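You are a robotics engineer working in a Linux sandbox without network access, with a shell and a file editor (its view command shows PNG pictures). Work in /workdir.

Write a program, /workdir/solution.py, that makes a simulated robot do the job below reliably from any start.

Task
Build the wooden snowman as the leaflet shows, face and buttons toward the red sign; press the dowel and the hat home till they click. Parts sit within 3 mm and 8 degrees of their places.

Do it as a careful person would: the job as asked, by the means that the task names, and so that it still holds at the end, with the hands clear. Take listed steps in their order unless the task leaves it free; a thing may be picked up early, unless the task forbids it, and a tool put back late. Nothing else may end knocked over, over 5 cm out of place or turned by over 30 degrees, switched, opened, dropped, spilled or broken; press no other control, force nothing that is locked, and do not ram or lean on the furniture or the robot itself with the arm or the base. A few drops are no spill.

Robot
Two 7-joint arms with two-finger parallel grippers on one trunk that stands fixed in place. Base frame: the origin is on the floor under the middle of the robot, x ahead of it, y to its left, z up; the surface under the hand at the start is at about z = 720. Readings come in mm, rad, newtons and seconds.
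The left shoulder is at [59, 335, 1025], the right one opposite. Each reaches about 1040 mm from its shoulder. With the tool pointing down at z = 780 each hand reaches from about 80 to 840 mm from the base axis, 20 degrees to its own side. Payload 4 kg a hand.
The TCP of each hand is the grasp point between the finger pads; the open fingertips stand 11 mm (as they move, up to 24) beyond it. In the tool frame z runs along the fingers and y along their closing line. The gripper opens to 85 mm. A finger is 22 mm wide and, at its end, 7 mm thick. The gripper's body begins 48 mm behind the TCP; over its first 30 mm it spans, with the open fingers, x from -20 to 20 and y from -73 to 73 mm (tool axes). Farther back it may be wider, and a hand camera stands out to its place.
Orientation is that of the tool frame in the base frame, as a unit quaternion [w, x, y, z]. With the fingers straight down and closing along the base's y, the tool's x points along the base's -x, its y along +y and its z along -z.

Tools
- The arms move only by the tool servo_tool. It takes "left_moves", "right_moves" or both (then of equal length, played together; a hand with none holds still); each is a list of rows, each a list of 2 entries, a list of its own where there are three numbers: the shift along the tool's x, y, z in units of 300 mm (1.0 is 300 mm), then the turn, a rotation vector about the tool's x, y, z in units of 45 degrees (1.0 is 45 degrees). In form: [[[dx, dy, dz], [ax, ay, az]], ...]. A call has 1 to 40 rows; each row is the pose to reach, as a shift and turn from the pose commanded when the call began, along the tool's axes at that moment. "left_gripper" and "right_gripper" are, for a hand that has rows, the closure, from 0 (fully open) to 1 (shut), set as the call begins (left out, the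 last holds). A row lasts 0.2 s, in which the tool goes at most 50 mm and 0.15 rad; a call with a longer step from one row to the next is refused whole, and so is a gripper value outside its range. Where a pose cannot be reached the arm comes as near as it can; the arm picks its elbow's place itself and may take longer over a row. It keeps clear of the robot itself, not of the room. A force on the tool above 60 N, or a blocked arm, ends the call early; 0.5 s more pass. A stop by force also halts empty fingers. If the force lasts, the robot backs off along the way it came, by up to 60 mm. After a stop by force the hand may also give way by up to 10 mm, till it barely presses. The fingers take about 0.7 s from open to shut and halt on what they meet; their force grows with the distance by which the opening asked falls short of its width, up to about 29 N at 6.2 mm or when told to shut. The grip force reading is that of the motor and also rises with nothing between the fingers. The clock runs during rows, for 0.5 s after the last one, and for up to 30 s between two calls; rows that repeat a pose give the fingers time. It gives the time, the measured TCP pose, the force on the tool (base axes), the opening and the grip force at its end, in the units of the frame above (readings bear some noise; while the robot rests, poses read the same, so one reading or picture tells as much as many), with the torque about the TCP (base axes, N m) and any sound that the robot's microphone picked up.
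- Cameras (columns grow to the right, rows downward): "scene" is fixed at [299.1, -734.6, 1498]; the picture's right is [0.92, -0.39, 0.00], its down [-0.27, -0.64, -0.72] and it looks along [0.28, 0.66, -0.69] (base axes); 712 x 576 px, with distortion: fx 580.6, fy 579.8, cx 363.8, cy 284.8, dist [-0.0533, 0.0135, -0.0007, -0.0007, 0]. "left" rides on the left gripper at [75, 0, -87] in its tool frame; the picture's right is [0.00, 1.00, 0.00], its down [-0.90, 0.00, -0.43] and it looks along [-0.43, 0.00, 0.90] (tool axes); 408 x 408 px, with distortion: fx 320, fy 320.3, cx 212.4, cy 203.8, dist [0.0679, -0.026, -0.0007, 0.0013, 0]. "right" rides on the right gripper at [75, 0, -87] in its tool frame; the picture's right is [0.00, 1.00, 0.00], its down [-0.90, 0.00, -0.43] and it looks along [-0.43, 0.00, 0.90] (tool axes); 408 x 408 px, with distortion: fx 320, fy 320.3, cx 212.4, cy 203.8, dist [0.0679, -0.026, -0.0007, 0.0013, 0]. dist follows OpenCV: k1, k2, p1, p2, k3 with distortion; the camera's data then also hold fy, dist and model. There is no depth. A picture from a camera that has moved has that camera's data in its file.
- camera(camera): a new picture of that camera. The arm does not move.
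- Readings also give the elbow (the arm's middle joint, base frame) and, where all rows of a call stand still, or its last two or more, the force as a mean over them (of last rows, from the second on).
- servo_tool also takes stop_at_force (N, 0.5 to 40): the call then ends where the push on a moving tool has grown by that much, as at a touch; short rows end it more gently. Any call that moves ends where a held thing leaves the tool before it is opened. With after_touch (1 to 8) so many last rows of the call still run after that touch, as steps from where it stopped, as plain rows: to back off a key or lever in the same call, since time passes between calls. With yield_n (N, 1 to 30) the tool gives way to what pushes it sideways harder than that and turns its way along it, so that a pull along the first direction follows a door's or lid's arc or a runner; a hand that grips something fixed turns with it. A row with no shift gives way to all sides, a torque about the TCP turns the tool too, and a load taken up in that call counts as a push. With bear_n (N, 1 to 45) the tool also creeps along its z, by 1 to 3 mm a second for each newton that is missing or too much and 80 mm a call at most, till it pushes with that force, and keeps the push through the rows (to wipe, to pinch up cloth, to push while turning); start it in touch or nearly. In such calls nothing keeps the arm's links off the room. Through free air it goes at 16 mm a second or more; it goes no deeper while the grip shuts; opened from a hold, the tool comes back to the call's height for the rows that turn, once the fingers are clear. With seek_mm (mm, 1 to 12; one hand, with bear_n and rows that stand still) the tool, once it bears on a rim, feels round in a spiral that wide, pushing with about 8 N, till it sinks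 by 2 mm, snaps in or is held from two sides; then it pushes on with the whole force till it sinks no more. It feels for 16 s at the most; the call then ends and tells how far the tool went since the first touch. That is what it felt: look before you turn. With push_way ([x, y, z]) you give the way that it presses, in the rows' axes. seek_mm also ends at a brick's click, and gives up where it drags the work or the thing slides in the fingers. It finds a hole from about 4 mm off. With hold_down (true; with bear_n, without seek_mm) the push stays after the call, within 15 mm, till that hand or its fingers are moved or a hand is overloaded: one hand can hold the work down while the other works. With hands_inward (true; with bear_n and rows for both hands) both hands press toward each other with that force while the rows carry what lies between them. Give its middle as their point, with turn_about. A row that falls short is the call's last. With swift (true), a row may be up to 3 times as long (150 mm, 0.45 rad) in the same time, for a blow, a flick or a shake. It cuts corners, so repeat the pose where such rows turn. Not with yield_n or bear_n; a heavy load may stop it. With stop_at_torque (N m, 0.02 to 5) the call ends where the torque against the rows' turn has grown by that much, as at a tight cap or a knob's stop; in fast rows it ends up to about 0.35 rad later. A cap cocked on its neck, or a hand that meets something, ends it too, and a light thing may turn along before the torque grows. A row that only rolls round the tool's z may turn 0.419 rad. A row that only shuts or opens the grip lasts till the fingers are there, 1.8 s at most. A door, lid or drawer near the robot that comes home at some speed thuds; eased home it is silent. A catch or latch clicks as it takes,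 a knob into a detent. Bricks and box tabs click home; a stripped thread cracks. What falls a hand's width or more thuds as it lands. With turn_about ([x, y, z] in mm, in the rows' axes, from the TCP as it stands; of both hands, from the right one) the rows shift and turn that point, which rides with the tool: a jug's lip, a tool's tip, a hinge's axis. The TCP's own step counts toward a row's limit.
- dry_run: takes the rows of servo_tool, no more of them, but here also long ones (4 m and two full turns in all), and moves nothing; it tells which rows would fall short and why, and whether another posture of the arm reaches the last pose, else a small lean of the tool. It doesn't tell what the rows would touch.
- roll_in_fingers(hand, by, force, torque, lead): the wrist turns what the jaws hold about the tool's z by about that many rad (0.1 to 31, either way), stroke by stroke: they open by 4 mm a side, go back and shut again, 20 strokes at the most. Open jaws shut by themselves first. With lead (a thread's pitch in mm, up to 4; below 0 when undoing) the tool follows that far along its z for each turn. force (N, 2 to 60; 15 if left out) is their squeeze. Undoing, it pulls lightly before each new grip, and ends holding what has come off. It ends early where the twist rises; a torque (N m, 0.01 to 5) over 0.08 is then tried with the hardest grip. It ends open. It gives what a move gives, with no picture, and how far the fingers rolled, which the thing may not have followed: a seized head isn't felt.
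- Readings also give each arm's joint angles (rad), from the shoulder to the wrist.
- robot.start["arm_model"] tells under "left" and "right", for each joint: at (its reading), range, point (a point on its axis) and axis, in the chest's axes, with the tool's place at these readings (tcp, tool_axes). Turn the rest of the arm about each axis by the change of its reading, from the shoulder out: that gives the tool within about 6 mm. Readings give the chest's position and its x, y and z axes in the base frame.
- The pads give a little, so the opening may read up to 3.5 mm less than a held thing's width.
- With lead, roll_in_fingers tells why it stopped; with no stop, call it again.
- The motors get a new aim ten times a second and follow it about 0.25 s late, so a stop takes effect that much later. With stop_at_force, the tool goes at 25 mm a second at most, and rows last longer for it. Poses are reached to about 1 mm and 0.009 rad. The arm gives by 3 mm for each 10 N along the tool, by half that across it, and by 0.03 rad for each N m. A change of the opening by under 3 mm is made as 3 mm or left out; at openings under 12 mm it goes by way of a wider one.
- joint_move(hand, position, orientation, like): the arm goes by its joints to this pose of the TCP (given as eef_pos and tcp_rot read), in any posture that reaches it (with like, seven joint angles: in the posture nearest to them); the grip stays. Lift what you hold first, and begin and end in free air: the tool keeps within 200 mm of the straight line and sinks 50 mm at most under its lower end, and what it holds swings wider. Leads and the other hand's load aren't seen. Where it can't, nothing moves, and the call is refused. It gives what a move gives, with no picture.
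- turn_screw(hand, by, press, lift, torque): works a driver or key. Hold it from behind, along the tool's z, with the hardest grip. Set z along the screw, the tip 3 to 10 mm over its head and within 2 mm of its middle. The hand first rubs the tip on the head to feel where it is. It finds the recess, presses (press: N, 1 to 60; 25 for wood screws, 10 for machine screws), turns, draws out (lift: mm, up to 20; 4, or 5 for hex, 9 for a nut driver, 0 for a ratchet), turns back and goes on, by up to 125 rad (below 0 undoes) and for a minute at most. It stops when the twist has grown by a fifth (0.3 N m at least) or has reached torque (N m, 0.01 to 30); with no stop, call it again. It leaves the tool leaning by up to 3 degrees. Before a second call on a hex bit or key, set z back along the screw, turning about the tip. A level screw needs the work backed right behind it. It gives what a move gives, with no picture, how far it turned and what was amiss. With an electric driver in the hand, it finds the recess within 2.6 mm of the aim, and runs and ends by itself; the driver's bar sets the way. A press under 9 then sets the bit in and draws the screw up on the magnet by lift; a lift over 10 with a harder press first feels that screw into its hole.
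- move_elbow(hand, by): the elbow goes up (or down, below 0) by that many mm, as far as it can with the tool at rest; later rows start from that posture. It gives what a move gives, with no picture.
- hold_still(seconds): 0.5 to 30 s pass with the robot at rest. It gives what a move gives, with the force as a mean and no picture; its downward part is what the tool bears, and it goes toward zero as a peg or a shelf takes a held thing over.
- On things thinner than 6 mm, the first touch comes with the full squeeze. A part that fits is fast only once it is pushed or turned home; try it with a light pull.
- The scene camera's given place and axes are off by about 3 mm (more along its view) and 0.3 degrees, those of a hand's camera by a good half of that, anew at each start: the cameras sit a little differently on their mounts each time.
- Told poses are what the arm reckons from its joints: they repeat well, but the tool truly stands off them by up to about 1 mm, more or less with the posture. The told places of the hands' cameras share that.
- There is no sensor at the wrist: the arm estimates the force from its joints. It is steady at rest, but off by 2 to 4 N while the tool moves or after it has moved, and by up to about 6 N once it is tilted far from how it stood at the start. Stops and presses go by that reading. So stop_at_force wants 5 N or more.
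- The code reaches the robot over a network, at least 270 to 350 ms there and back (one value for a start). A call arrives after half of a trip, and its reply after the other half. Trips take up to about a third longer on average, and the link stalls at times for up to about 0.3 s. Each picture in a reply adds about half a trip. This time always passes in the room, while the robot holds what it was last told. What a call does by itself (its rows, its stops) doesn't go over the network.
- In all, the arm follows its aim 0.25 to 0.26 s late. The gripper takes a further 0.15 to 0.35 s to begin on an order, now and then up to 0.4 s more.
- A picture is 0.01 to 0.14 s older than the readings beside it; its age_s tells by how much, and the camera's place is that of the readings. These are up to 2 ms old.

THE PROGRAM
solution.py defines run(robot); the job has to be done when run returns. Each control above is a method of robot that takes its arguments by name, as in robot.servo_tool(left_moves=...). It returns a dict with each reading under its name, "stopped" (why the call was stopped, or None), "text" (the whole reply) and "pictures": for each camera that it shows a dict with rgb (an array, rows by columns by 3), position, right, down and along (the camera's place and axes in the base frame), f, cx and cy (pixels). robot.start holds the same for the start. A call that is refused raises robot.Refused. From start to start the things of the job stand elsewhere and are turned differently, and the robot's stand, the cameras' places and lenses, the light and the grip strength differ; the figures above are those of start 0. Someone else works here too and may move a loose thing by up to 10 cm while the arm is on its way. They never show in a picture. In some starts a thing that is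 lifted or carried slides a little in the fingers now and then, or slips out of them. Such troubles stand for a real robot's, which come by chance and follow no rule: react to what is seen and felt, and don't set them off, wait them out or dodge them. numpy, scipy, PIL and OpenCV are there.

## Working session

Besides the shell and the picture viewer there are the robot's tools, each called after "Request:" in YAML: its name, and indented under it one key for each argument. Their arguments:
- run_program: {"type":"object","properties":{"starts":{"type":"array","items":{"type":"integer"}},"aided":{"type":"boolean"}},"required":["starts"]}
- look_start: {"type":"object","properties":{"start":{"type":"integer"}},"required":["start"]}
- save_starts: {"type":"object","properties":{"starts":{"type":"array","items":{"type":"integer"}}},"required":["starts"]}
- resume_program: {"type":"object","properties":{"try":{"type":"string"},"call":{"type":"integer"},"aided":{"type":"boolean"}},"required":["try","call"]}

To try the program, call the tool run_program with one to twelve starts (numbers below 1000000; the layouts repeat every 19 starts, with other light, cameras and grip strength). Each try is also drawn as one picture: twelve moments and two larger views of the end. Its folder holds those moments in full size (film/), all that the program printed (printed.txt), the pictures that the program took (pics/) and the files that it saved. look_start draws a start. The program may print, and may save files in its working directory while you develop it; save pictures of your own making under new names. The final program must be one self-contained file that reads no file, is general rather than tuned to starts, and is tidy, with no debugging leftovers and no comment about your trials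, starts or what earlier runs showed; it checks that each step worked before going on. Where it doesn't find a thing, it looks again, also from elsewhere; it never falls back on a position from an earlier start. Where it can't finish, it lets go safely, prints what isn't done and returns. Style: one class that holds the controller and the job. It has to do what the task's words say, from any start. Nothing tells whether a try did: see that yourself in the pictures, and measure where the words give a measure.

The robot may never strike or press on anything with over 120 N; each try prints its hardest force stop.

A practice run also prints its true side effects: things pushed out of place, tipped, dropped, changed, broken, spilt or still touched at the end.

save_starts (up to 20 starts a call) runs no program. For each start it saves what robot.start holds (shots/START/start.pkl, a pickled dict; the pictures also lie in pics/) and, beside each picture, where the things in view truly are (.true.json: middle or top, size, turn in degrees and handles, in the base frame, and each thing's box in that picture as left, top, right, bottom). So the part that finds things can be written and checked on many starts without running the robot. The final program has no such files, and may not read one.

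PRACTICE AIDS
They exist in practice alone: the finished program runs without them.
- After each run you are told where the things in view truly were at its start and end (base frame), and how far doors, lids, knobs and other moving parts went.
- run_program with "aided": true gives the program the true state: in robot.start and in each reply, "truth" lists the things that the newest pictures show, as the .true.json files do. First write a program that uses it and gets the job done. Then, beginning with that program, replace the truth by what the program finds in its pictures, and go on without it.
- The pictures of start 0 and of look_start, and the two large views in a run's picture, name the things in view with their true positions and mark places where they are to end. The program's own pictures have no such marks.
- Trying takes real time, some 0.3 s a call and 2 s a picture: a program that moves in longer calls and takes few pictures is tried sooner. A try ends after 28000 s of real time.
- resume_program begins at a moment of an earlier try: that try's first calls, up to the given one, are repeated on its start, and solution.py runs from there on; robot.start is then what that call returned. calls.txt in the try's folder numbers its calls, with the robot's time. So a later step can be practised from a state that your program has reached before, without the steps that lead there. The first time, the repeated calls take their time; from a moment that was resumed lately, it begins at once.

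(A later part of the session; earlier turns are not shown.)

```bash
cd /workdir && ls && ls tries 2>/dev/null | tail -30; cat dev/sum.sh; cat dev/tr.sh; wc -l src/*
```

```text
dev
pics
runs
shots
simout
solution.py
src
src_046
src_047
src_051
src_055
src_062
start0
v
#!/bin/bash
# sum.sh run : troubles, plans per step and pushes for each start
for d in /workdir/runs/$(printf %03d $1)_start*; do s=${d##*start}; echo "== $s (layout $((s%19)))  $(tail -1 $d/trace.txt | cut -c1-60)"
/workdir/dev/tr.sh $1 $s | grep "pushed" | awk '{printf "%s:%s ", substr($4,1,2), $(NF-2)}'; echo
/workdir/dev/tr.sh $1 $s | grep "PLAN" | awk '{printf "%s ", substr($4,1,4)}'; echo
/workdir/dev/tr.sh $1 $s | grep ">>\|thud\|stopped" | grep -v "snowman is built" | cut -c1-120; done
#!/bin/bash
# tr.sh run start [from-step]
f=$(ls -d /workdir/runs/$(printf %03d $1)_start$2)/trace.txt
if [ -n "$3" ]; then sed -n "/=== STEP $3/,\$p" $f; else cat $f; fi | sed 's/  */ /g; s/\[ /[/g; s/ \]/]/g; s/ lead \(0.0\|inf\)//; s/truetilt/tt/; s/share /s/; s/CALL servo_tool//; s/; the commanded.*//' | cut -c1-150
   239 src/a_geometry.py
   204 src/b_parts.py
   410 src/c_vision.py
   297 src/e_motion.py
   231 src/f_look.py
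   640 src/g_job.py
     4 src/z_run.py
  2025 total
```

```bash
cd /workdir && cat src/a_geometry.py src/b_parts.py
```

```text
"""Builds the wooden snowman of the leaflet with two arms and their hand cameras.

Lengths are in mm and angles in degrees, joint angles apart. A pose is a 4 x 4 matrix in the base frame.
Every part has its z along its bore or peg and goes home along its -z; its x is the snowman's front.
"""
import contextlib
import itertools
import math
import re
from types import SimpleNamespace as Record

import cv2
import numpy as np
from scipy.spatial.transform import Rotation

HANDS = ('left', 'right')
OTHER = {'left': 'right', 'right': 'left'}
SIDE = {'left': 1, 'right': -1}
X, Y, Z = np.eye(3)


# ---------------------------------------------------------------- poses

def pose(at=(0, 0, 0), axes=np.eye(3)):
    result = np.eye(4)
    result[:3, :3], result[:3, 3] = axes, at
    return result


def turn(vector):
    """The pose of a turn by a rotation vector."""
    return pose(axes=Rotation.from_rotvec(vector, degrees=True).as_matrix())


def turn_of(frame):
    return Rotation.from_matrix(frame[..., :3, :3]).as_rotvec(degrees=True)


def place(frame):
    return frame[..., :3, 3]


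def inverse(frame):
    return pose(-frame[:3, :3].T @ place(frame), frame[:3, :3].T)


def carried(frame, points):
    """Points given in a frame, or in each of several, as seen from outside it."""
    return points @ np.swapaxes(frame[..., :3, :3], -1, -2) + place(frame)[..., None, :]


def moved(frame, by):
    return pose(by) @ frame


def raised(frame, height):
    """A pose lifted to at least this height."""
    return moved(frame, Z * max(0, height - place(frame)[2]))


def turned(frame, vector, about=None):
    """A pose turned by a rotation vector of the base frame, about its own place or another point."""
    about = place(frame) if about is None else about
    return pose(about) @ turn(vector) @ pose(-about) @ frame


def norm(vector):
    return np.linalg.norm(vector, axis=-1)


def unit(vector):
    return vector / (norm(vector)[..., None] + 1e-12)


def wrapped(angle):
    return (angle + 180) % 360 - 180


def bearing(vector):
    return math.degrees(math.atan2(vector[1], vector[0]))


def heading(azimuth, elevation=0):
    a, e = math.radians(azimuth), math.radians(elevation)
    return np.array([math.cos(a) * math.cos(e), math.sin(a) * math.cos(e), math.sin(e)])


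def swing(start, end):
    """The rotation vector of the shortest turn from one direction to another."""
    axis = np.cross(start, end)
    return unit(axis) * math.degrees(math.atan2(norm(axis), start @ end))


def along(at, z_axis, x_near=X):
    """The pose at a point with this z axis and its x axis as near as can be to x_near."""
    z_axis = unit(np.asarray(z_axis, float))
    y_axis = np.cross(z_axis, x_near)
    y_axis = unit(y_axis if norm(y_axis) > 1e-6 else np.cross(z_axis, Y))
    return pose(at, np.column_stack([np.cross(y_axis, z_axis), y_axis, z_axis]))


def line(start, end, step, laps=0):
    """Tool poses on a straight way, in steps that one row can make, with so many added rolls about the fingers."""
    lean = swing(start[:3, 2], end[:3, 2])
    roll = turn_of(inverse(turned(start, lean)) @ end)[2] + 360 * laps
    shift = place(end) - place(start)
    count = max(1, math.ceil(norm(shift) / step), math.ceil(math.hypot(norm(lean), roll) / min(8, 1 + step / 3)))
    return [moved(turned(start, lean * k), shift * k) @ turn(Z * roll * k) for k in np.arange(1, count + 1) / count]


def viewpoint(target, distance, attitude):
    """The tool pose, turned like this, whose camera has a point so far off in the middle of its picture."""
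    axes = attitude[:3, :3]
    return pose(target - axes @ (CAMERA_AT + CAMERA_WAY * distance), axes)


DOWN = turn(Y * 180)


def tool(at, azimuth=0, tilt=0, roll=0):
    """A tool pose whose fingers lean toward an azimuth; its camera is below at roll 0 and on top at 180."""
    return pose(at) @ turn(Z * azimuth) @ turn(Y * -tilt) @ DOWN @ turn(Z * roll)


# ---------------------------------------------------------------- arm and gripper

FULL_OPENING = 85.0
CAMERA_AT = np.array([75.0, 0, -87])
CAMERA_WAY = unit(np.array([-0.43, 0, 0.903]))
EASY_JOINTS = np.array([-0.3, 0.55, -0.65, 1.45, 0.35, 1.33, 0])


def arm_of(model, chest):
    """The robot's model of an arm, in the base frame."""
    axes = unit(np.array(model['axis']) @ chest[:3, :3].T)
    cross = np.array([np.cross(np.eye(3), axis) for axis in axes])
    at_tool = chest @ pose(model['tcp'], Rotation.from_matrix(np.array(model['tool_axes']).T).as_matrix())
    return Record(zero=np.array(model['at']), limits=np.array(model['range']), axes=axes, cross=cross,
                  points=carried(chest, np.array(model['point'])), tool=at_tool)


def forward(arm, joints):
    """The tool's pose, and a point on each joint's axis with its direction, for one posture or many."""
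    batch = joints.shape[:-1]
    rotation, offset = np.broadcast_to(np.eye(3), batch + (3, 3)), np.zeros(batch + (3,))
    points, axes = np.empty(batch + (7, 3)), np.empty(batch + (7, 3))
    for i in range(7):
        points[..., i, :] = rotation @ arm.points[i] + offset
        axes[..., i, :] = rotation @ arm.axes[i]
        angle = (joints[..., i] - arm.zero[i])[..., None, None]
        cross = arm.cross[i]
        rotation = rotation @ (np.eye(3) + np.sin(angle) * cross + (1 - np.cos(angle)) * (cross @ cross))
        offset = points[..., i, :] - rotation @ arm.points[i]
    frame = np.zeros(batch + (4, 4))
    frame[..., :3, :3], frame[..., :3, 3], frame[..., 3, 3] = rotation, offset, 1
    return frame @ arm.tool, points, axes


def jacobian(frame, points, axes, length):
    levers = np.cross(axes, place(frame)[..., None, :] - points) / length
    return np.swapaxes(np.concatenate([levers, axes], -1), -1, -2)


def joint_step(arm, joints, goal, pull=0.0):
    """The least change of the joints toward a pose, drawn toward an easy posture by pull; and the miss."""
    frame, points, axes = forward(arm, joints)
    rotation = goal[..., :3, :3] @ np.swapaxes(frame[..., :3, :3], -1, -2)
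    miss = np.concatenate([(place(goal) - place(frame)) / 300, np.radians(turn_of(rotation))], -1)
    jac = jacobian(frame, points, axes, 300)
    flipped = np.swapaxes(jac, -1, -2)
    solver = flipped @ np.linalg.inv(jac @ flipped + 1e-4 * np.eye(6))
    drift = (pull * (EASY_JOINTS - joints) * [1, 1, 1, 1, 0.2, 1, 0])[..., None]
    change = (solver @ (miss[..., None] - jac @ drift) + drift)[..., 0]
    return change * np.minimum(1, 0.3 / (abs(change).max(-1, keepdims=True) + 1e-9)), norm(miss)


def joint_room(arm, joints):
    """How far the nearest joint is from its limit, the straight elbow counting as one."""
    room = np.minimum(joints - arm.limits[:, 0], arm.limits[:, 1] - joints).min(-1)
    return np.minimum(room, joints[..., 3] - 0.3)


def cramp(room):
    """The cost of working with so little room for the joints."""
    return 200 * np.maximum(0.4 - room, 0)


def postures(arm, goals):
    """An easy posture for each of the tool poses, and the room that its joints have (below 0: out of reach)."""
    goals = np.array(goals)
    joints = np.tile(EASY_JOINTS, (len(goals), 1))
    for _ in range(12):
        frame = forward(arm, joints)[0]
        roll = turn_of(np.swapaxes(frame[:, :3, :3], 1, 2) @ goals[:, :3, :3])[:, 2]
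        joints[:, 6] += np.radians(roll) * np.sign(arm.axes[6] @ arm.tool[:3, 2])
        joints += joint_step(arm, joints, goals)[0]
    for pull in [0.25] * 25 + [0] * 5:
        change, miss = joint_step(arm, joints, goals, pull)
        joints += change
    joints = np.radians(wrapped(np.degrees(joints)))
    return joints, np.where(miss < 2e-3, joint_room(arm, joints), -1)


def followed(arm, joints, path):
    """The postures by which the servo follows a path, or None where it cannot."""
    result, least = [], min(0.03, joint_room(arm, joints) - 0.01)
    for goal in path:
        for _ in range(3):
            change, miss = joint_step(arm, joints, goal)
            joints = joints + change
        if miss > 5e-3 or joint_room(arm, joints) < least:
            return None
        result.append(joints)
    return np.array(result)


def fingertip(opening):
    """How far the fingertips stand beyond the TCP."""
    return math.sqrt(57.5 ** 2 - (opening / 2 - 5.7) ** 2) - 32.8


def gripper_balls(opening):
    """Balls (x, y, z, radius) in the tool frame that cover the fingers, the gripper, its camera and the wrist."""
    tip, half = fingertip(opening), opening / 2
    balls = [(0, 0, -69, 20), (0, 0, -110, 42), (0, 0, -150, 46), (-45, 0, -115, 16), (75, 0, -87, 22),
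             (55, 0, -108, 16), (0, 0, -200, 46), (0, 0, -250, 46), (0, 0, -305, 52)]
    for side in (1, -1):
        balls += [(x, side * (half + 3.5), tip - back, 3.5) for x in (-7.5, 0, 7.5) for back in (3.5, 14, 25)]
        balls += [(0, side * (half + 13), tip - 44, 14), (0, side * (half / 2 + 26), -42, 18),
                  (0, side * (50 + half / 10), -62, 20), (0, side * 25, -69, 20), (45, side * 22, -162, 27)]
    return np.array(balls)


def arm_balls(arm, joints, in_tool):
    """The balls that cover the hand, with what it holds, and the forearm in each posture."""
    frame, points, _ = forward(arm, joints)
    share = np.linspace(0.15, 1, 6)[:, None]
    forearm = points[..., 5:6, :] * (1 - share) + points[..., 3:4, :] * share
    return np.concatenate([carried(frame, in_tool[:, :3]), forearm], -2), np.r_[in_tool[:, 3], [52] * len(share)]


# ---------------------------------------------------------------- the kit's parts

RING = np.array([heading(a) for a in np.arange(0, 360, 7.5)])
TABLE, BOARD, LEAFLET_SLANT = 720.0, 726.0, 26.0
ARM_ELEVATION, TAILS, TAILS_WIDTH = 25.0, -145.0, 20.5
SIGN_AT = along((44, 0, 17), Y)
WITHIN_REACH = np.array([520, 0, BOARD])


def lathe(*profile):
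    """Points of a convex body of revolution with these (z, radius) rings."""
    return np.concatenate([RING * radius + Z * z for z, radius in profile])


def rod(radius, start, end, chamfer):
    return lathe((start, radius - chamfer), (start + chamfer, radius), (end - chamfer, radius),
                 (end, radius - chamfer))


def box(frame, *half):
    return carried(frame, np.array(list(itertools.product((-1, 1), repeat=3))) * half)


def mark(at, normal, radius):
    """A round dark place on a surface: a hole or a dot of paint."""
    return Record(frame=along(at, normal), radius=radius)


def dot(ball_radius, azimuth, elevation, radius):
    way = heading(azimuth, elevation)
    return mark(way * math.sqrt(ball_radius ** 2 - radius ** 2), way, radius)


def bore(half, radius):
    return [mark(Z * half, Z, radius), mark(-Z * half, -Z, radius)]


def shape(colour, radius, half, solids, marks=(), **traits):
    """A part's model. girth bounds it about its axis from wide_from on; raised is its middle's height on its rest;
    a soft part is held at a width, a round one may sit at any turn about its axis, a reversible one either way up.
    It counts as seen when the share `sure` of its outline fits."""
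    usual = dict(girth=radius, wide_from=-half, width=2 * radius, raised=None, soft=False, round=False,
                 reversible=False, shown=(-math.inf, math.inf), sure=0.5)
    return Record(colour=colour, radius=radius, half=half, solids=solids, marks=marks, **{**usual, **traits})


def ball(radius, half, dots):
    rings = [(z, math.sqrt(radius ** 2 - z ** 2)) for z in half * np.sin(np.linspace(-1, 1, 17)) / math.sin(1)]
    return shape('white', radius, half, [lathe(*rings)], bore(half, 5.65) + [dot(radius, *spot) for spot in dots],
                 round=not dots, reversible=not dots)


def twig():
    branches = [carried(along(Z * 19, (0, side * 10.5, 8)), rod(1.9, 0, 13.2, 0.4)) for side in (1, -1)]
    return shape('brown', 3.25, 32, [rod(3.25, -32.3, 31.3, 0.8)] + branches, girth=11, wide_from=17, raised=16,
                 sure=0.68)


def scarf():
    ring = lathe(*[(4 * math.sin(a), 16 + 4 * math.cos(a)) for a in np.linspace(-1.5, 1.5, 11)])
    tails = [box(turn(Z * (TAILS + a)) @ pose(X * 22), 8, 3.5, 2) for a in (13, -13)]
    return shape('red', 20, 4, [ring] + tails, bore(4, 5.5), soft=True, width=36.5)


def cut(part, low, high):
    """The stretch of a part that shows between two places on its axis."""
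    solids = [np.clip(solid, (-math.inf, -math.inf, low), (math.inf, math.inf, high)) for solid in part.solids]
    return Record(**{**vars(part), 'solids': solids, 'shown': (low + 0.1, high - 0.1)})


def squashed(part, way, width):
    """A soft part as it looks when it is squeezed to a width along a direction of its own."""
    squeeze = pose(axes=np.eye(3) + (width / (2 * part.radius) - 1) * np.outer(way, way))
    return Record(**{**vars(part), 'solids': [carried(squeeze, solid) for solid in part.solids],
                     'marks': [Record(frame=squeeze @ spot.frame, radius=spot.radius) for spot in part.marks]})


PARTS = {
    'stand': shape('wood', 52, 10, [lathe((10, 50.5))], [mark(Z * 10, Z, 5.2)]),
    'sign': shape('red', 7.2, 24, [box(pose(), 1.5, 7, 24)]),
    'dowel': shape('wood', 4.85, 78, [rod(4.85, -78, 78, 1)], round=True, reversible=True),
    'large ball': ball(28, 23, []),
    'buttoned ball': ball(23, 19, [(90, ARM_ELEVATION, 3.7), (-90, ARM_ELEVATION, 3.7),
                                   (0, 24, 2.5), (0, 0, 2.5), (0, -24, 2.5)]),
    'scarf': scarf(),
    'head': ball(19, 16, [(0, 0, 3.5), (24, 25, 2.0), (-24, 25, 2.0), (37, -20, 1.3), (-37, -20, 1.3),
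                          (19, -32, 1.3), (-19, -32, 1.3), (0, -35, 1.3)]),
    'brim': shape('dark', 23, 2.5, [rod(23, -2.5, 2.5, 0.5)], bore(2.5, 6), raised=11.5, round=True, reversible=True),
    'crown': shape('dark and green', 14.8, 13, [lathe((-13, 14.7), (12, 14.5), (13, 13.5))], round=True, sure=0.6),
    'nose': shape('orange', 5.5, 20, [lathe((-8.3, 5.5), (4.5, 5.5), (20.5, 1.5)), rod(3.2, -19.4, -7, 0.8)],
                  raised=16, sure=0.7),
    'left twig': twig(),
    'right twig': twig(),
}
STANDING_DOWEL, DOWEL_TOP = cut(PARTS['dowel'], -48, 80), cut(PARTS['dowel'], 58, 80)

# The leaflet's steps: the height of each stacked part over the stand's middle, and for each plugged part its host,
# the direction of its socket and how far its middle lies from the host's.
STACKED = {'dowel': 74, 'large ball': 33, 'buttoned ball': 75, 'scarf': 98, 'head': 118, 'brim': 136.5, 'crown': 152}
PLUGGED = {'nose': ('head', heading(0), 27), 'left twig': ('buttoned ball', heading(-90, ARM_ELEVATION), 40),
           'right twig': ('buttoned ball', heading(90, ARM_ELEVATION), 40)}
STEPS = [*STACKED, *PLUGGED]
HOSTS = {**dict.fromkeys(STACKED, 'dowel'), 'dowel': 'stand', **{name: entry[0] for name, entry in PLUGGED.items()}}
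PRESSED, FACING, TWIGS = ('dowel', 'crown'), ('buttoned ball', 'scarf', 'head'), ('left twig', 'right twig')
SOCKET_DEPTH = 13.0

# The cost of a grip that may lose its part; any detour is better.
SHAKY = 1000

# How far a part that has a front may be turned before it is set right.
LEEWAY = {'buttoned ball': 2.5, 'scarf': 4, 'head': 3}

# What the kit's parts rest on at first, as cylinders along each part: radius, half length and height of the middle.
RESTS = {'dowel': (12.5, 15, 15), 'brim': (18, 4.5, 4.5), 'nose': (11, 18, 8), **dict.fromkeys(TWIGS, (8, 27, 10))}


def distance_from(part, frame, points):
    """How far points lie outside the cylinders, or the ball, that hold a part."""
    local = (points - place(frame)) @ frame[:3, :3]
    out, up = norm(local[..., :2]), local[..., 2]
    gap = np.minimum(*(np.hypot(np.maximum(out - radius, 0), up - np.clip(up, low, part.half))
                       for radius, low in ((part.radius, -part.half), (part.girth, part.wide_from))))
    return np.maximum(gap, norm(local) - part.radius) if part.colour == 'white' else gap


def balls_of(part, frame):
    """Balls (x, y, z, radius) that cover a part."""
    size = min(part.girth, part.half)
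    centres = RING[::6] * (part.girth - size) if part.girth > part.half else \
        np.outer(np.linspace(-1, 1, 9) * (part.half - size), Z)
    return np.column_stack([carried(frame, centres), np.full(len(centres), size)])


def solids_of(part, frame):
    return [carried(frame, solid) for solid in part.solids]


def underside(part, frame):
    """The height of a part's lowest point."""
    return min(solid[:, 2].min() for solid in solids_of(part, frame))


def restings(name):
    """The ways in which a part may rest over the origin, the usual one first: (model, poses)."""
    part = PARTS[name]
    standing = [pose(Z * (BOARD + part.half))]

    def lying(height, yaws, slope=0):
        return [along(Z * (BOARD + height), heading(yaw, slope), Z) for yaw in yaws]
    if name in PLUGGED:
        leaning = [frame for slope in (-33, 33) for frame in lying(part.raised, range(0, 360, 10), slope)]
        return [(part, lying(height, range(0, 360, 10))) for height in (part.raised, part.radius)] + [(part, leaning)]
    return {'dowel': [(STANDING_DOWEL, standing), (part, lying(part.radius, range(0, 180, 4)))],
            'scarf': [(part, [standing[0] @ turn(Z * yaw) for yaw in range(0, 360, 15)])],
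            'brim': [(part, [pose(Z * (BOARD + PARTS['brim'].raised))]), (part, standing)],
            'crown': [(part, standing), (part, lying(part.radius, range(0, 180, 15)))]}.get(name, [(part, standing)])


def righted(name, frame):
    """Of the poses in which a part looks the same, the one whose z, or for a plugged part whose x, is most up."""
    if name == 'nose' or name in ('dowel', 'crown') and abs(frame[2, 2]) < 0.5:
        return along(place(frame), frame[:3, 2], Z)
    if name in PLUGGED:
        return frame if frame[2, 0] > 0 else frame @ turn(Z * 180)
    if frame[2, 2] < 0 and (PARTS[name].reversible or name == 'scarf'):
        return frame @ turn(heading(TAILS) * 180)
    return frame


def holds(name, on_rest, under_head):
    """The ways to take a part: (pose of the fingertips' middle in its frame, how far short of it they may stay, cost).

    A plugged part is taken with a corner of the fingertips between the posts of its rest. The nose shoots out of
    a grip on its cone, so it goes into the head only from the board, where the pads can lie flat on its thick end.
    Under the head the scarf is taken by its tails."""
    def by_corner(at, below, tilt, roll, azimuth=0):
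        return along((-below, 0, at), X, -Z) @ tool((0, 0, 0), azimuth, tilt, roll) @ pose(X * (11 if roll else -11))
    if name == 'nose':
        flat = [] if on_rest else [(by_corner(19.5, 4.5, tilt, 0), 1.5, 5 - tilt) for tilt in (0, 5)]
        return flat + [(by_corner(-6, 4.5, 45, roll, azimuth), 1.5, 20) for roll in (0, 180) for azimuth in (0, 180)]
    if name in TWIGS:
        return [(by_corner(6.3 - 3.5 * math.tan(math.radians(tilt)), 3.5, tilt, 180), 2.5, abs(tilt - 62))
                for tilt in (57, 62, 66)] + [(by_corner(4, 3.5, 0, roll), 2.5, 20) for roll in (0, 180)]
    if under_head:
        return [(tool(heading(TAILS) * 22.5 - Z * 2.5, TAILS + 180, tilt, roll) @ pose(X * (-11 if roll else 11)), 1,
                 abs(tilt - 10) + roll / 10) for tilt in (0, 5, 10, 17) for roll in (0, 180)]
    azimuths, aside = range(0, 360, 15), 5 if name in ('scarf', 'brim') else 0
    ways = [(0, tilt, 10) for tilt in range(0, 181, 15)]
    if name == 'scarf':
        azimuths = [TAILS + a + b for a in (0, 180) for b in range(-30, 31, 10)]
        ways = [(0, tilt, 10) for tilt in (0, 5, 10, 15)]
    elif name == 'dowel':
        ways = [(66, tilt, 10) for tilt in (0, 15, 30)] + [(-20, 60, 16), (-20, 75, 13), (-20, 90, 10)]
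    return [(tool(Z * at, azimuth, tilt, roll) @ pose((np.sign(tilt) * (aside if roll else -aside), 0, 12)), spare,
             0.3 * min(tilt, 180 - tilt) + 10 * (roll == 0) + SHAKY * (name == 'scarf' and tilt > 5))
            for azimuth in azimuths for at, tilt, spare in ways for roll in (180, 0)]


def touches(point):
    """Tool poses that touch a point from above with the tips of the shut fingers, and their tilts."""
    return [(tool(point, azimuth, tilt, 180) @ pose((11 if tilt else 0, 0, -fingertip(0))), tilt)
            for azimuth in range(0, 360, 15) for tilt in (0, 10, 20, 30, 45, 60)]
```

```bash
cd /workdir && cat src/c_vision.py
```

```text
# ---------------------------------------------------------------- seeing

MOUNT = pose(CAMERA_AT, np.column_stack([Y, np.cross(CAMERA_WAY, Y), CAMERA_WAY]))
BOARD_BLUE = np.array([71.0, 102.0, 141.5])
ALL_WAYS = [Z, -Z] + [heading(k * 137.508, math.degrees(math.asin(k / 450 - 1))) for k in np.arange(900) + 0.5]
FLOOR_PLAN = np.stack(np.broadcast_arrays(np.arange(300, 1000, 3.0), np.arange(-700, 700, 3.0)[:, None], 0), -1)


def project(view, points):
    """The pixels at which a view shows some points."""
    local = (points - place(view.camera)) @ view.camera[:3, :3]
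    x, y = np.moveaxis(local[..., :2] / np.maximum(local[..., 2:], 1), -1, 0)
    k1, k2, p1, p2, k3 = view.dist
    r = np.minimum(x * x + y * y, 2)
    radial = 1 + r * (k1 + r * (k2 + r * k3))
    bent = np.stack([x * radial + 2 * p1 * x * y + p2 * (r + 2 * x * x),
                     y * radial + p1 * (r + 2 * y * y) + 2 * p2 * x * y], -1)
    return bent * view.focal + view.centre


def rays(view, pixels):
    """The directions in which a view sees some pixels."""
    ideal = (np.asarray(pixels, float).reshape(-1, 1, 2) - view.centre) / view.focal
    flat = cv2.undistortPoints(ideal, np.eye(3), view.dist).reshape(-1, 2)
    return unit(np.column_stack([flat, np.ones(len(flat))]) @ view.camera[:3, :3].T)


def on_level(view, pixels, height):
    """Where the rays through some pixels meet a level plane."""
    ways, eye = rays(view, pixels), place(view.camera)
    return eye + ways * ((height - eye[2]) / np.minimum(ways[:, 2:], -1e-3))


def sample(image, pixels):
    grid = pixels.astype(np.float32).reshape(len(pixels), -1, 2)
    return cv2.remap(image, grid, None, cv2.INTER_LINEAR).reshape(pixels.shape[:-1] + image.shape[2:])


def covered(view, solids, grow):
    """A view in which what these solids hide is marked as unseen."""
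    free = view.free.copy()
    for solid in solids:
        if ((solid - place(view.camera)) @ view.camera[:3, 2]).min() > 5:
            hull = cv2.convexHull(project(view, solid).round().astype(np.int32))
            cv2.fillConvexPoly(free, hull, 0)
            cv2.polylines(free, [hull], True, 0, 2 * grow)
    return Record(**{**vars(view), 'free': free})


def finger_solids(opening):
    tip, half = fingertip(opening), opening / 2
    return [solid for side in (1, -1) for solid in (
        box(pose((0, side * (half + 3.7), tip - 19)), 11.2, 3.9, 19.2),
        box(pose((0, side * (half + 14), tip - 48)), 14, 14, 16))]


def balance(rgb, gains):
    """Gains that give the project board its own blue; the ones so far where too little of it shows.

    Without any so far, the board is taken to be what is bluest."""
    colours = cv2.resize(rgb, (102, 102), interpolation=cv2.INTER_AREA).reshape(-1, 3).astype(float)
    so_far = colours * (1 if gains is None else gains)
    blueness = so_far[:, 2] / (so_far[:, 0] + 8)
    blue = colours[blueness > (0.85 * np.percentile(blueness, 92) if gains is None else 1.45)]
    if len(blue) < 0.08 * len(colours):
        return gains
    return BOARD_BLUE / np.median(blue[blue.sum(1) >= np.median(blue.sum(1))], axis=0)


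def make_view(picture, hand, at_tool, mount, opening, gains):
    """A picture with its camera's pose and lens, its colours balanced and the fingers marked as unseen."""
    view = Record(hand=hand, tool=at_tool, camera=at_tool @ mount, dist=np.array(picture['dist'], float),
                  focal=np.array([picture['f'], picture['fy']]), centre=np.array([picture['cx'], picture['cy']]),
                  image=(picture['rgb'] * gains).astype(np.float32), maps={})
    view.free = np.pad(np.ones(np.array(view.image.shape[:2]) - 6, np.float32), 3)
    return covered(view, [carried(at_tool, solid) for solid in finger_solids(opening)], 4)


def ramp(values, none, full):
    return np.clip((values - none) / (full - none), 0, 1)


def likeness(view, colour):
    """How much each pixel has a colour, from 0 to 1."""
    if not view.maps:
        r, g, b = np.moveaxis(cv2.GaussianBlur(view.image, (0, 0), 0.7), -1, 0)
        light = (r + g + b) / 3
        warm, rosy, sallow = np.array([r - b, r - g, g - b]) / (3 * light + 30)
        plain = ramp(abs(warm + 0.015), 0.09, 0.06)
        view.maps.update({
            'light': light,
            'white': plain * ramp(light, 85, 125),
            'paper': plain * ramp(light, 60, 80),
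            'dark': ramp(light, 90, 72) * ramp(abs(warm + 0.02), 0.13, 0.09),
            'red': ramp(rosy, 0.08, 0.16) * ramp(sallow, 0.085, 0.055),
            'orange': ramp(warm, 0.1, 0.2) * ramp(rosy, 0.08, 0.13) * ramp(sallow, 0.03, 0.07),
            'brown': ramp(rosy, -0.01, 0.04) * ramp(rosy, 0.22, 0.17) * ramp(light, 130, 105),
            'wood': ramp(warm, -0.02, 0.07) * ramp(light, 60, 90) * ramp(rosy, 0.14, 0.1),
            'green': ramp(-rosy, 0.025, 0.06) * ramp(sallow, -0.01, 0.03),
            'blue': ramp(-warm, 0.1, 0.16)})
        view.maps['dark and green'] = np.maximum(view.maps['dark'], view.maps['green'])
    return view.maps[colour]


def outline(part, frame, view):
    """Points of a part that lie on its outline or on a mark's rim in a view, with their normals there."""
    points, normals, kinds = [], [], []
    hulls = []
    for solid in part.solids:
        pixels = project(view, carried(frame, solid)).astype(np.float32)
        order = cv2.convexHull(pixels, returnPoints=False)[:, 0]
        hulls.append((solid[np.r_[order, order[0]]], pixels[np.r_[order, order[0]]]))
    for corners, pixels in hulls:
        run = np.r_[0, np.cumsum(norm(np.diff(pixels, axis=0)) + 1e-6)]
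        stops = np.arange(0, run[-1], max(2.0, run[-1] / 240))
        edge = np.searchsorted(run, stops, 'right') - 1
        share = ((stops - run[edge]) / np.diff(run)[edge])[:, None]
        way = pixels[edge + 1] - pixels[edge]
        there = pixels[edge] + way * share
        on_part = corners[edge] * (1 - share) + corners[edge + 1] * share
        keep = (on_part[:, 2] > part.shown[0]) & (on_part[:, 2] < part.shown[1])
        for _, other in hulls:
            if other is not pixels:
                keep &= [cv2.pointPolygonTest(other, (float(u), float(v)), True) < -1.5 for u, v in there]
        points.append(on_part[keep])
        normals.append(unit(way[:, ::-1] * [1, -1])[keep])
        kinds.append(np.zeros(keep.sum()))
    for spot in part.marks:
        where = frame @ spot.frame
        if where[:3, 2] @ unit(place(view.camera) - place(where)) > 0.3:
            rim = carried(spot.frame, RING[::max(1, round(5 / spot.radius))] * spot.radius)
            pixels = project(view, carried(frame, rim))
            way = np.roll(pixels, 1, 0) - np.roll(pixels, -1, 0)
            points.append(rim)
            normals.append(unit(way[:, ::-1] * [1, -1]))
            kinds.append(np.ones(len(rim)))
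    return np.concatenate(points), np.concatenate(normals), np.concatenate(kinds) > 0


def edges(part, frame, view, reach):
    """The picture's edges within some pixels of the part's outline."""
    points, normals, is_mark = outline(part, frame, view)
    pixels = project(view, carried(frame, points))
    seen = sample(view.free, pixels) > 0.99
    points, normals, is_mark, pixels = points[seen], normals[seen], is_mark[seen], pixels[seen]
    if not len(points):
        return Record(view=view, points=points, normals=normals, is_mark=is_mark, pixels=pixels, tried=0)
    steps = np.arange(-reach - 1.5, reach + 1.6, 0.5)
    lines = pixels[:, None] + normals[:, None] * steps[:, None]
    sideways = normals[:, None, ::-1] * [0.8, -0.8]
    colours = sum(sample(view.image, lines + sideways * k) for k in (-1, 0, 1)) / 3
    change = colours[:, 4:] - colours[:, :-4]
    strength = np.where(is_mark[:, None], np.maximum(change.sum(-1), 0) / math.sqrt(3), norm(change))
    offsets = steps[2:-2]
    peaks = (strength[:, 1:-1] >= strength[:, :-2]) & (strength[:, 1:-1] > strength[:, 2:])
    merit = peaks * np.sqrt(strength[:, 1:-1]) * np.exp(-0.5 * (offsets[1:-1] / reach) ** 2)
    own = sample(likeness(view, part.colour), lines)
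    merit *= 0.25 + np.where(is_mark[:, None], 0, np.maximum(own[:, :-6] - own[:, 6:], 0))
    best, rows = merit.argmax(1) + 1, np.arange(len(points))
    before, top, after = (strength[rows, best + k] for k in (-1, 0, 1))
    offset = offsets[best] + 0.25 * (after - before) / np.maximum(2 * top - before - after, 1e-3)
    good = (merit.max(1) > 0) & (top > 9)
    return Record(view=view, points=points[good], normals=normals[good], is_mark=is_mark[good],
                  pixels=(pixels + normals * offset[:, None])[good], tried=len(points))


def misses(found, frame):
    """By how many pixels the edges lie outside the outline of a part at this pose."""
    return ((found.pixels - project(found.view, carried(frame, found.points))) * found.normals).sum(-1)


def nudged(frame, change, axes):
    """A pose after three shifts and three turns along the given axes."""
    return moved(turned(frame, axes @ change[3:6]), axes @ change[:3])


def solve(residuals, spread, start, scale):
    """Robust least squares; each unknown is expected at zero within its spread."""
    values = np.array(start, float)
    free = np.flatnonzero(spread)
    for _ in range(3):
        now = residuals(values)
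        slopes = np.column_stack([(residuals(values + 0.01 * np.eye(len(values))[i]) - now) / 0.01 for i in free])
        weighted = slopes.T / (1 + (now / scale) ** 2) ** 2
        prior = 1 / spread[free] ** 2
        values[free] -= np.linalg.solve(weighted @ slopes + np.diag(prior), weighted @ now + prior * values[free])
    return values


def fit(part, frame, views, spread, axes=np.eye(3), reaches=(9, 6, 4, 2.5, 1.5)):
    """The pose near a guess at which a part's outline meets the edges, and the share of the outline that does.

    spread tells how far the guess may be off: three shifts and three turns, along the given axes."""
    spread, change = np.r_[spread, 0.5, 0.6], np.zeros(8)
    for reach in reaches:
        found = [edges(part, nudged(frame, change, axes), view, reach) for view in views]
        if sum(len(f.points) for f in found) < 12:
            return frame, 0.0

        def residuals(values):
            trial = nudged(frame, values, axes)
            return np.concatenate([misses(f, trial) - np.where(f.is_mark, values[7], values[6]) for f in found])
        weight = min(1, 40 * len(views) / sum(len(f.points) for f in found))
        change = solve(residuals, spread * math.sqrt(weight), change, reach * 0.7)
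    return nudged(frame, change, axes), (abs(residuals(change)) < 1).sum() / sum(f.tried for f in found)


def window(image, corner, size):
    """A cut of an image that is zero beyond its border."""
    return cv2.warpAffine(image, np.float32([[1, 0, -corner[0]], [0, 1, -corner[1]]]), tuple(int(n) for n in size))


def match(part, frame, view, reach, level=True):
    """Slides a part's silhouette by up to so many pixels to where its colour lies inside and not around it.

    Gives how well it fits there (None where too little of it shows) and the pose, shifted on its level or
    else across the line of sight."""
    eye = place(view.camera)
    solids = solids_of(part, frame)[:1 if part.colour == 'orange' else None]
    if min(((solid - eye) @ view.camera[:3, 2]).min() for solid in solids) < 30:
        return None, frame
    pixels = [project(view, solid) for solid in solids]
    band = max(3, round(4 * view.focal[0] / norm(place(frame) - eye)))
    corner = np.floor(np.concatenate(pixels).min(0)) - band - 2
    size = (np.concatenate(pixels).max(0) - corner + band + 3).astype(int)
    inside = np.zeros(size[::-1], np.float32)
    for hull in pixels:
        cv2.fillConvexPoly(inside, cv2.convexHull(((hull - corner) * 16).astype(np.int32)), 1, shift=4)
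    around = cv2.dilate(inside, cv2.getStructuringElement(cv2.MORPH_ELLIPSE, (2 * band + 1,) * 2)) - inside
    free = window(view.free, corner - reach, size + 2 * reach)
    colour = window(likeness(view, part.colour), corner - reach, size + 2 * reach) * free
    seen = [cv2.matchTemplate(free, kernel, cv2.TM_CCORR) for kernel in (inside, around)]
    within, without = (cv2.matchTemplate(colour, kernel, cv2.TM_CCORR) / (area + 1)
                       for kernel, area in zip((inside, around), seen))
    shown = np.minimum(seen[0] / inside.sum(), seen[1] / around.sum() * 1.3)
    scores = (within - without) * ramp(shown, 0.1, 0.5)
    row, column = np.unravel_index(scores.argmax(), scores.shape)
    if shown[row, column] < 0.3:
        return None, frame
    pixel = project(view, place(frame)) + [column - reach, row - reach]
    at = on_level(view, pixel, place(frame)[2]) if level else eye + rays(view, pixel) * norm(place(frame) - eye)
    return float(scores[row, column]), pose(at[0], frame[:3, :3])


def patches(part, view, height, count=6):
    """The places on a level where a view shows a patch of a part's colour and breadth."""
    depth = (place(view.camera)[2] - height) / max(0.5, -view.camera[2, 2])
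    breadth = max(3.0, 2 * part.radius * view.focal[0] / depth)
    colour = likeness(view, part.colour) * view.free
    stands_out = cv2.GaussianBlur(colour, (0, 0), breadth / 4) - 1.3 * cv2.GaussianBlur(colour, (0, 0), breadth * 0.8)
    spacing = int(min(max(breadth, part.half * view.focal[0] / depth), 40)) | 1
    peaks = stands_out >= cv2.dilate(stands_out, np.ones((spacing, spacing)))
    rows, columns = np.nonzero(peaks & (stands_out > 0.04))
    order = np.argsort(-stands_out[rows, columns])[:count]
    return on_level(view, np.column_stack([columns, rows])[order], height) if len(order) else []


def agreement(part, frame, views):
    """How well some views agree that a part lies at this pose."""
    scores = [score for score, _ in (match(part, frame, view, 2) for view in views) if score is not None]
    return (sum(scores) + max(scores)) / (len(scores) + 1) if scores else 0.0


def sightings(part, attitudes, views):
    """Where a part may lie in one of its attitudes: (score, pose), the likeliest first."""
    found = []
    for view in views:
        for at in patches(part, view, np.mean([place(frame)[2] for frame in attitudes])):
            reach = int(max(min(part.half, 55), 0.7 * part.radius) * view.focal[0] / norm(at - place(view.camera)))
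            pixel = project(view, at)
            tries = [match(part, pose(on_level(view, pixel, place(frame)[2])[0], frame[:3, :3]), view, reach)
                     for frame in attitudes]
            score, frame = max(tries, key=lambda entry: entry[0] or 0)
            if (score or 0) > 0.3:
                frame = match(part, frame, view, 6)[1]
                found.append((agreement(part, frame, views), frame))
    kept = []
    for score, frame in sorted(found, key=lambda entry: -entry[0]):
        if all(norm((place(frame) - place(other))[:2]) > 20 + min(part.half / 2, 16) for _, other in kept):
            kept.append((score, frame))
    return kept


def mark_scores(part, frames, views):
    """For each pose of a ball, how much of its holes and dots falls on dark places of the pictures."""
    scores = np.zeros(len(frames))
    for view in views:
        eye, light = place(view.camera), likeness(view, 'light')
        scale = view.focal[0] / norm(place(frames[0]) - eye)
        kernel = cv2.getStructuringElement(cv2.MORPH_ELLIPSE, (int(14 * scale) | 1,) * 2)
        dark = cv2.GaussianBlur(1 - light / (cv2.morphologyEx(light, cv2.MORPH_CLOSE, kernel) + 1), (0, 0), 0.4 * scale)
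        evidence = (np.minimum(dark, 0.6) - 0.15) * view.free
        for spot in part.marks:
            points = carried(frames @ spot.frame, np.vstack([np.zeros(3), RING[::12] * 0.55 * spot.radius]))
            facing = ((frames[:, :3, :3] @ spot.frame[:3, 2]) * unit(eye - points[:, 0])).sum(-1)
            weight = ramp(facing, 0.12, 0.45) * min(spot.radius, 3.5)
            scores += sample(evidence, project(view, points)).mean(-1) * weight
    return scores


def likeliest_turn(part, frame, views, ways):
    """The pose of a ball, its bore along one of these ways, that its marks tell; and its lead over all others.

    Where they tell nothing, it is the one most like the given pose."""
    axes = np.array([along(place(frame), way) for way in ways])
    bores = mark_scores(Record(marks=part.marks[:2]), axes, views) + 99 * (abs(axes[:, 2, 2]) > 0.9999)
    axes = axes[np.argsort(-bores)[:26]]
    yaws = np.array([turn(Z * yaw) for yaw in range(0, 360, 360 if part.round else 4)])
    frames = (axes[:, None] @ yaws).reshape(-1, 4, 4)
    scores = mark_scores(part, frames, views) + 0.4 * (abs(frames[:, 2, 2]) > 0.999)
    scores -= norm(turn_of(inverse(frame) @ frames)) / 600
    best = frames[scores.argmax()]
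    alike = abs(frames[:, :3, 2] @ best[:3, 2]) > 0.9 if part.round else norm(turn_of(inverse(best) @ frames)) < 25
    return best, scores.max() - scores[~alike].max(initial=0 if len(ways) > 2 else -9)


def banded(frame, views):
    """The crown's pose with the green band at its lower end."""
    def green(end):
        band = carried(frame, RING * PARTS['crown'].radius + Z * end * 10)
        outward = RING @ frame[:3, :3].T
        return sum((sample(likeness(view, 'green') * view.free, project(view, band))
                    * ((outward * unit(place(view.camera) - band)).sum(-1) > 0.2)).sum() for view in views)
    return frame if green(-1) >= green(1) else frame @ turn(X * 180)


def forked(frame, views, ends):
    """A twig's pose, turned about its stem and with either of these ends leading, whose branches lie on brown."""
    ways = list(itertools.product(ends, range(-90, 90, 5)))
    frames = along(place(frame), frame[:3, 2], Z) @ np.array([turn(X * end) @ turn(Z * roll) for end, roll in ways])
    points = carried(frames, np.array([(0, side * out, 19 + 0.76 * out) for side in (1, -1) for out in (5, 7, 9)]))
    scores = np.array([1.5 * (roll == 0) for _, roll in ways])
    for view in views:
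        across = unit(np.cross(frame[:3, 2], place(frame) - place(view.camera)))
        beside_stem = ramp(abs((points - place(frame)) @ across), 2.5, 4.5)
        scores += (sample((likeness(view, 'brown') - 0.5) * view.free, project(view, points)) * beside_stem).sum(-1)
    return frames[scores.argmax()]


def crossing(points, views):
    """The point nearest to the lines of sight through one point for each view."""
    ways = [unit(point - place(view.camera)) for point, view in zip(points, views)]
    weights = np.array([1.001 * np.eye(3) - np.outer(way, way) for way in ways])
    return np.linalg.solve(weights.sum(0), sum(weight @ point for weight, point in zip(weights, points)))


def recognised(part, guesses, views, spread, reach=30):
    """The best fit of a part that sets out from some guesses at its pose: (pose, share of its outline seen)."""
    tries = []
    for guess in guesses:
        found = [(view, *match(part, guess, view, reach)) for view in views]
        found = [(view, score, place(frame)) for view, score, frame in found if score is not None]
        if found:
            seen, scores, points = zip(*found)
            tries.append((np.mean(scores), pose(crossing(points, seen), guess[:3, :3])))
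    starts = [frame for score, frame in sorted(tries, key=lambda entry: -entry[0])[:3] if score > 0.3]
    fits = [(guesses[0], 0)] + [fit(part, frame, views, spread) for frame in starts + guesses * (len(guesses) == 1)]
    if len(guesses) == 1 and max(share for _, share in fits) < 0.75:
        fits += [fit(part, moved(guesses[0], 4 * way), views, spread) for way in (X, Y, -X, -Y)]
    return max(fits, key=lambda entry: entry[1])


def fitted_mount(views, stands):
    """The camera's mount, and the stand's place, at which the stand lies alike in all views."""
    found = [edges(PARTS['stand'], stand, view, 1.5) for view, stand in zip(views, stands)]
    middle = pose((*place(np.mean(stands, 0))[:2], BOARD + PARTS['stand'].half))

    def residuals(values):
        result = []
        for f, stand in zip(found, stands):
            f.view.camera = f.view.tool @ MOUNT @ nudged(pose(), values, np.eye(3))
            gaps = misses(f, pose(place(middle) + values[6:9], stand[:3, :3]))
            result.append(np.where(f.is_mark, 0.25 * (gaps - values[10]), 0.15 * (gaps - values[9])))
        return np.concatenate(result)
    values = solve(residuals, np.array([1.6, 1.6, 2.5, 0.17, 0.17, 0.17, 9, 9, 0.2, 0.3, 0.6]), np.zeros(11), 10)
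    return MOUNT @ nudged(pose(), values, np.eye(3)), place(middle) + values[6:9]


def from_above(views, colour, height):
    """Where on the floor plan the views show a colour at this height."""
    pixels = [project(view, FLOOR_PLAN + Z * height) for view in views]
    shown = sum(sample(likeness(view, colour) * view.free, at) for view, at in zip(views, pixels))
    return (shown > 0.5 * sum(sample(view.free, at) for view, at in zip(views, pixels)) + 0.1).astype(np.uint8)


def board_in(views):
    """The corners of the project board, or None if it is unseen."""
    blue = cv2.morphologyEx(from_above(views, 'blue', BOARD), cv2.MORPH_OPEN, np.ones((9, 9)))
    points = FLOOR_PLAN[blue > 0][:, :2].astype(np.float32)
    return cv2.boxPoints(cv2.minAreaRect(points)) if len(points) > 1000 else None


def leaflet_in(views):
    """The pose of the leaflet's sheet: at the middle of its foot, x into it, z up along it. None if unseen."""
    xs, ys = FLOOR_PLAN[0, :, 0], FLOOR_PLAN[:, 0, 1]
    paper = cv2.morphologyEx(from_above(views, 'paper', TABLE) * (xs > 500), cv2.MORPH_OPEN, np.ones((4, 4)))
    count, labels, stats, _ = cv2.connectedComponentsWithStats(cv2.dilate(paper, np.ones((21, 1))))
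    if count < 2 or stats[1:, cv2.CC_STAT_HEIGHT].max() < 80:
        return None
    sheet = (labels == 1 + stats[1:, cv2.CC_STAT_HEIGHT].argmax()) & (paper > 0)
    y, x = ys[sheet.any(1)], xs[sheet.argmax(1)][sheet.any(1)]
    slants = np.radians(np.arange(-20, 20.1, 0.5))
    depths = x - np.tan(slants)[:, None] * y
    votes = (abs(depths[:, :, None] - depths[:, None]) < 4).sum(-1)
    best, anchor = np.unravel_index(votes.argmax(), votes.shape)
    middle = np.mean(np.percentile(y[abs(depths[best] - depths[best, anchor]) < 6], [1, 99]))
    foot = (depths[best, anchor] + math.tan(slants[best]) * middle - 4, middle, TABLE)
    return pose(foot) @ turn(Z * -math.degrees(slants[best])) @ turn(Y * LEAFLET_SLANT)
```

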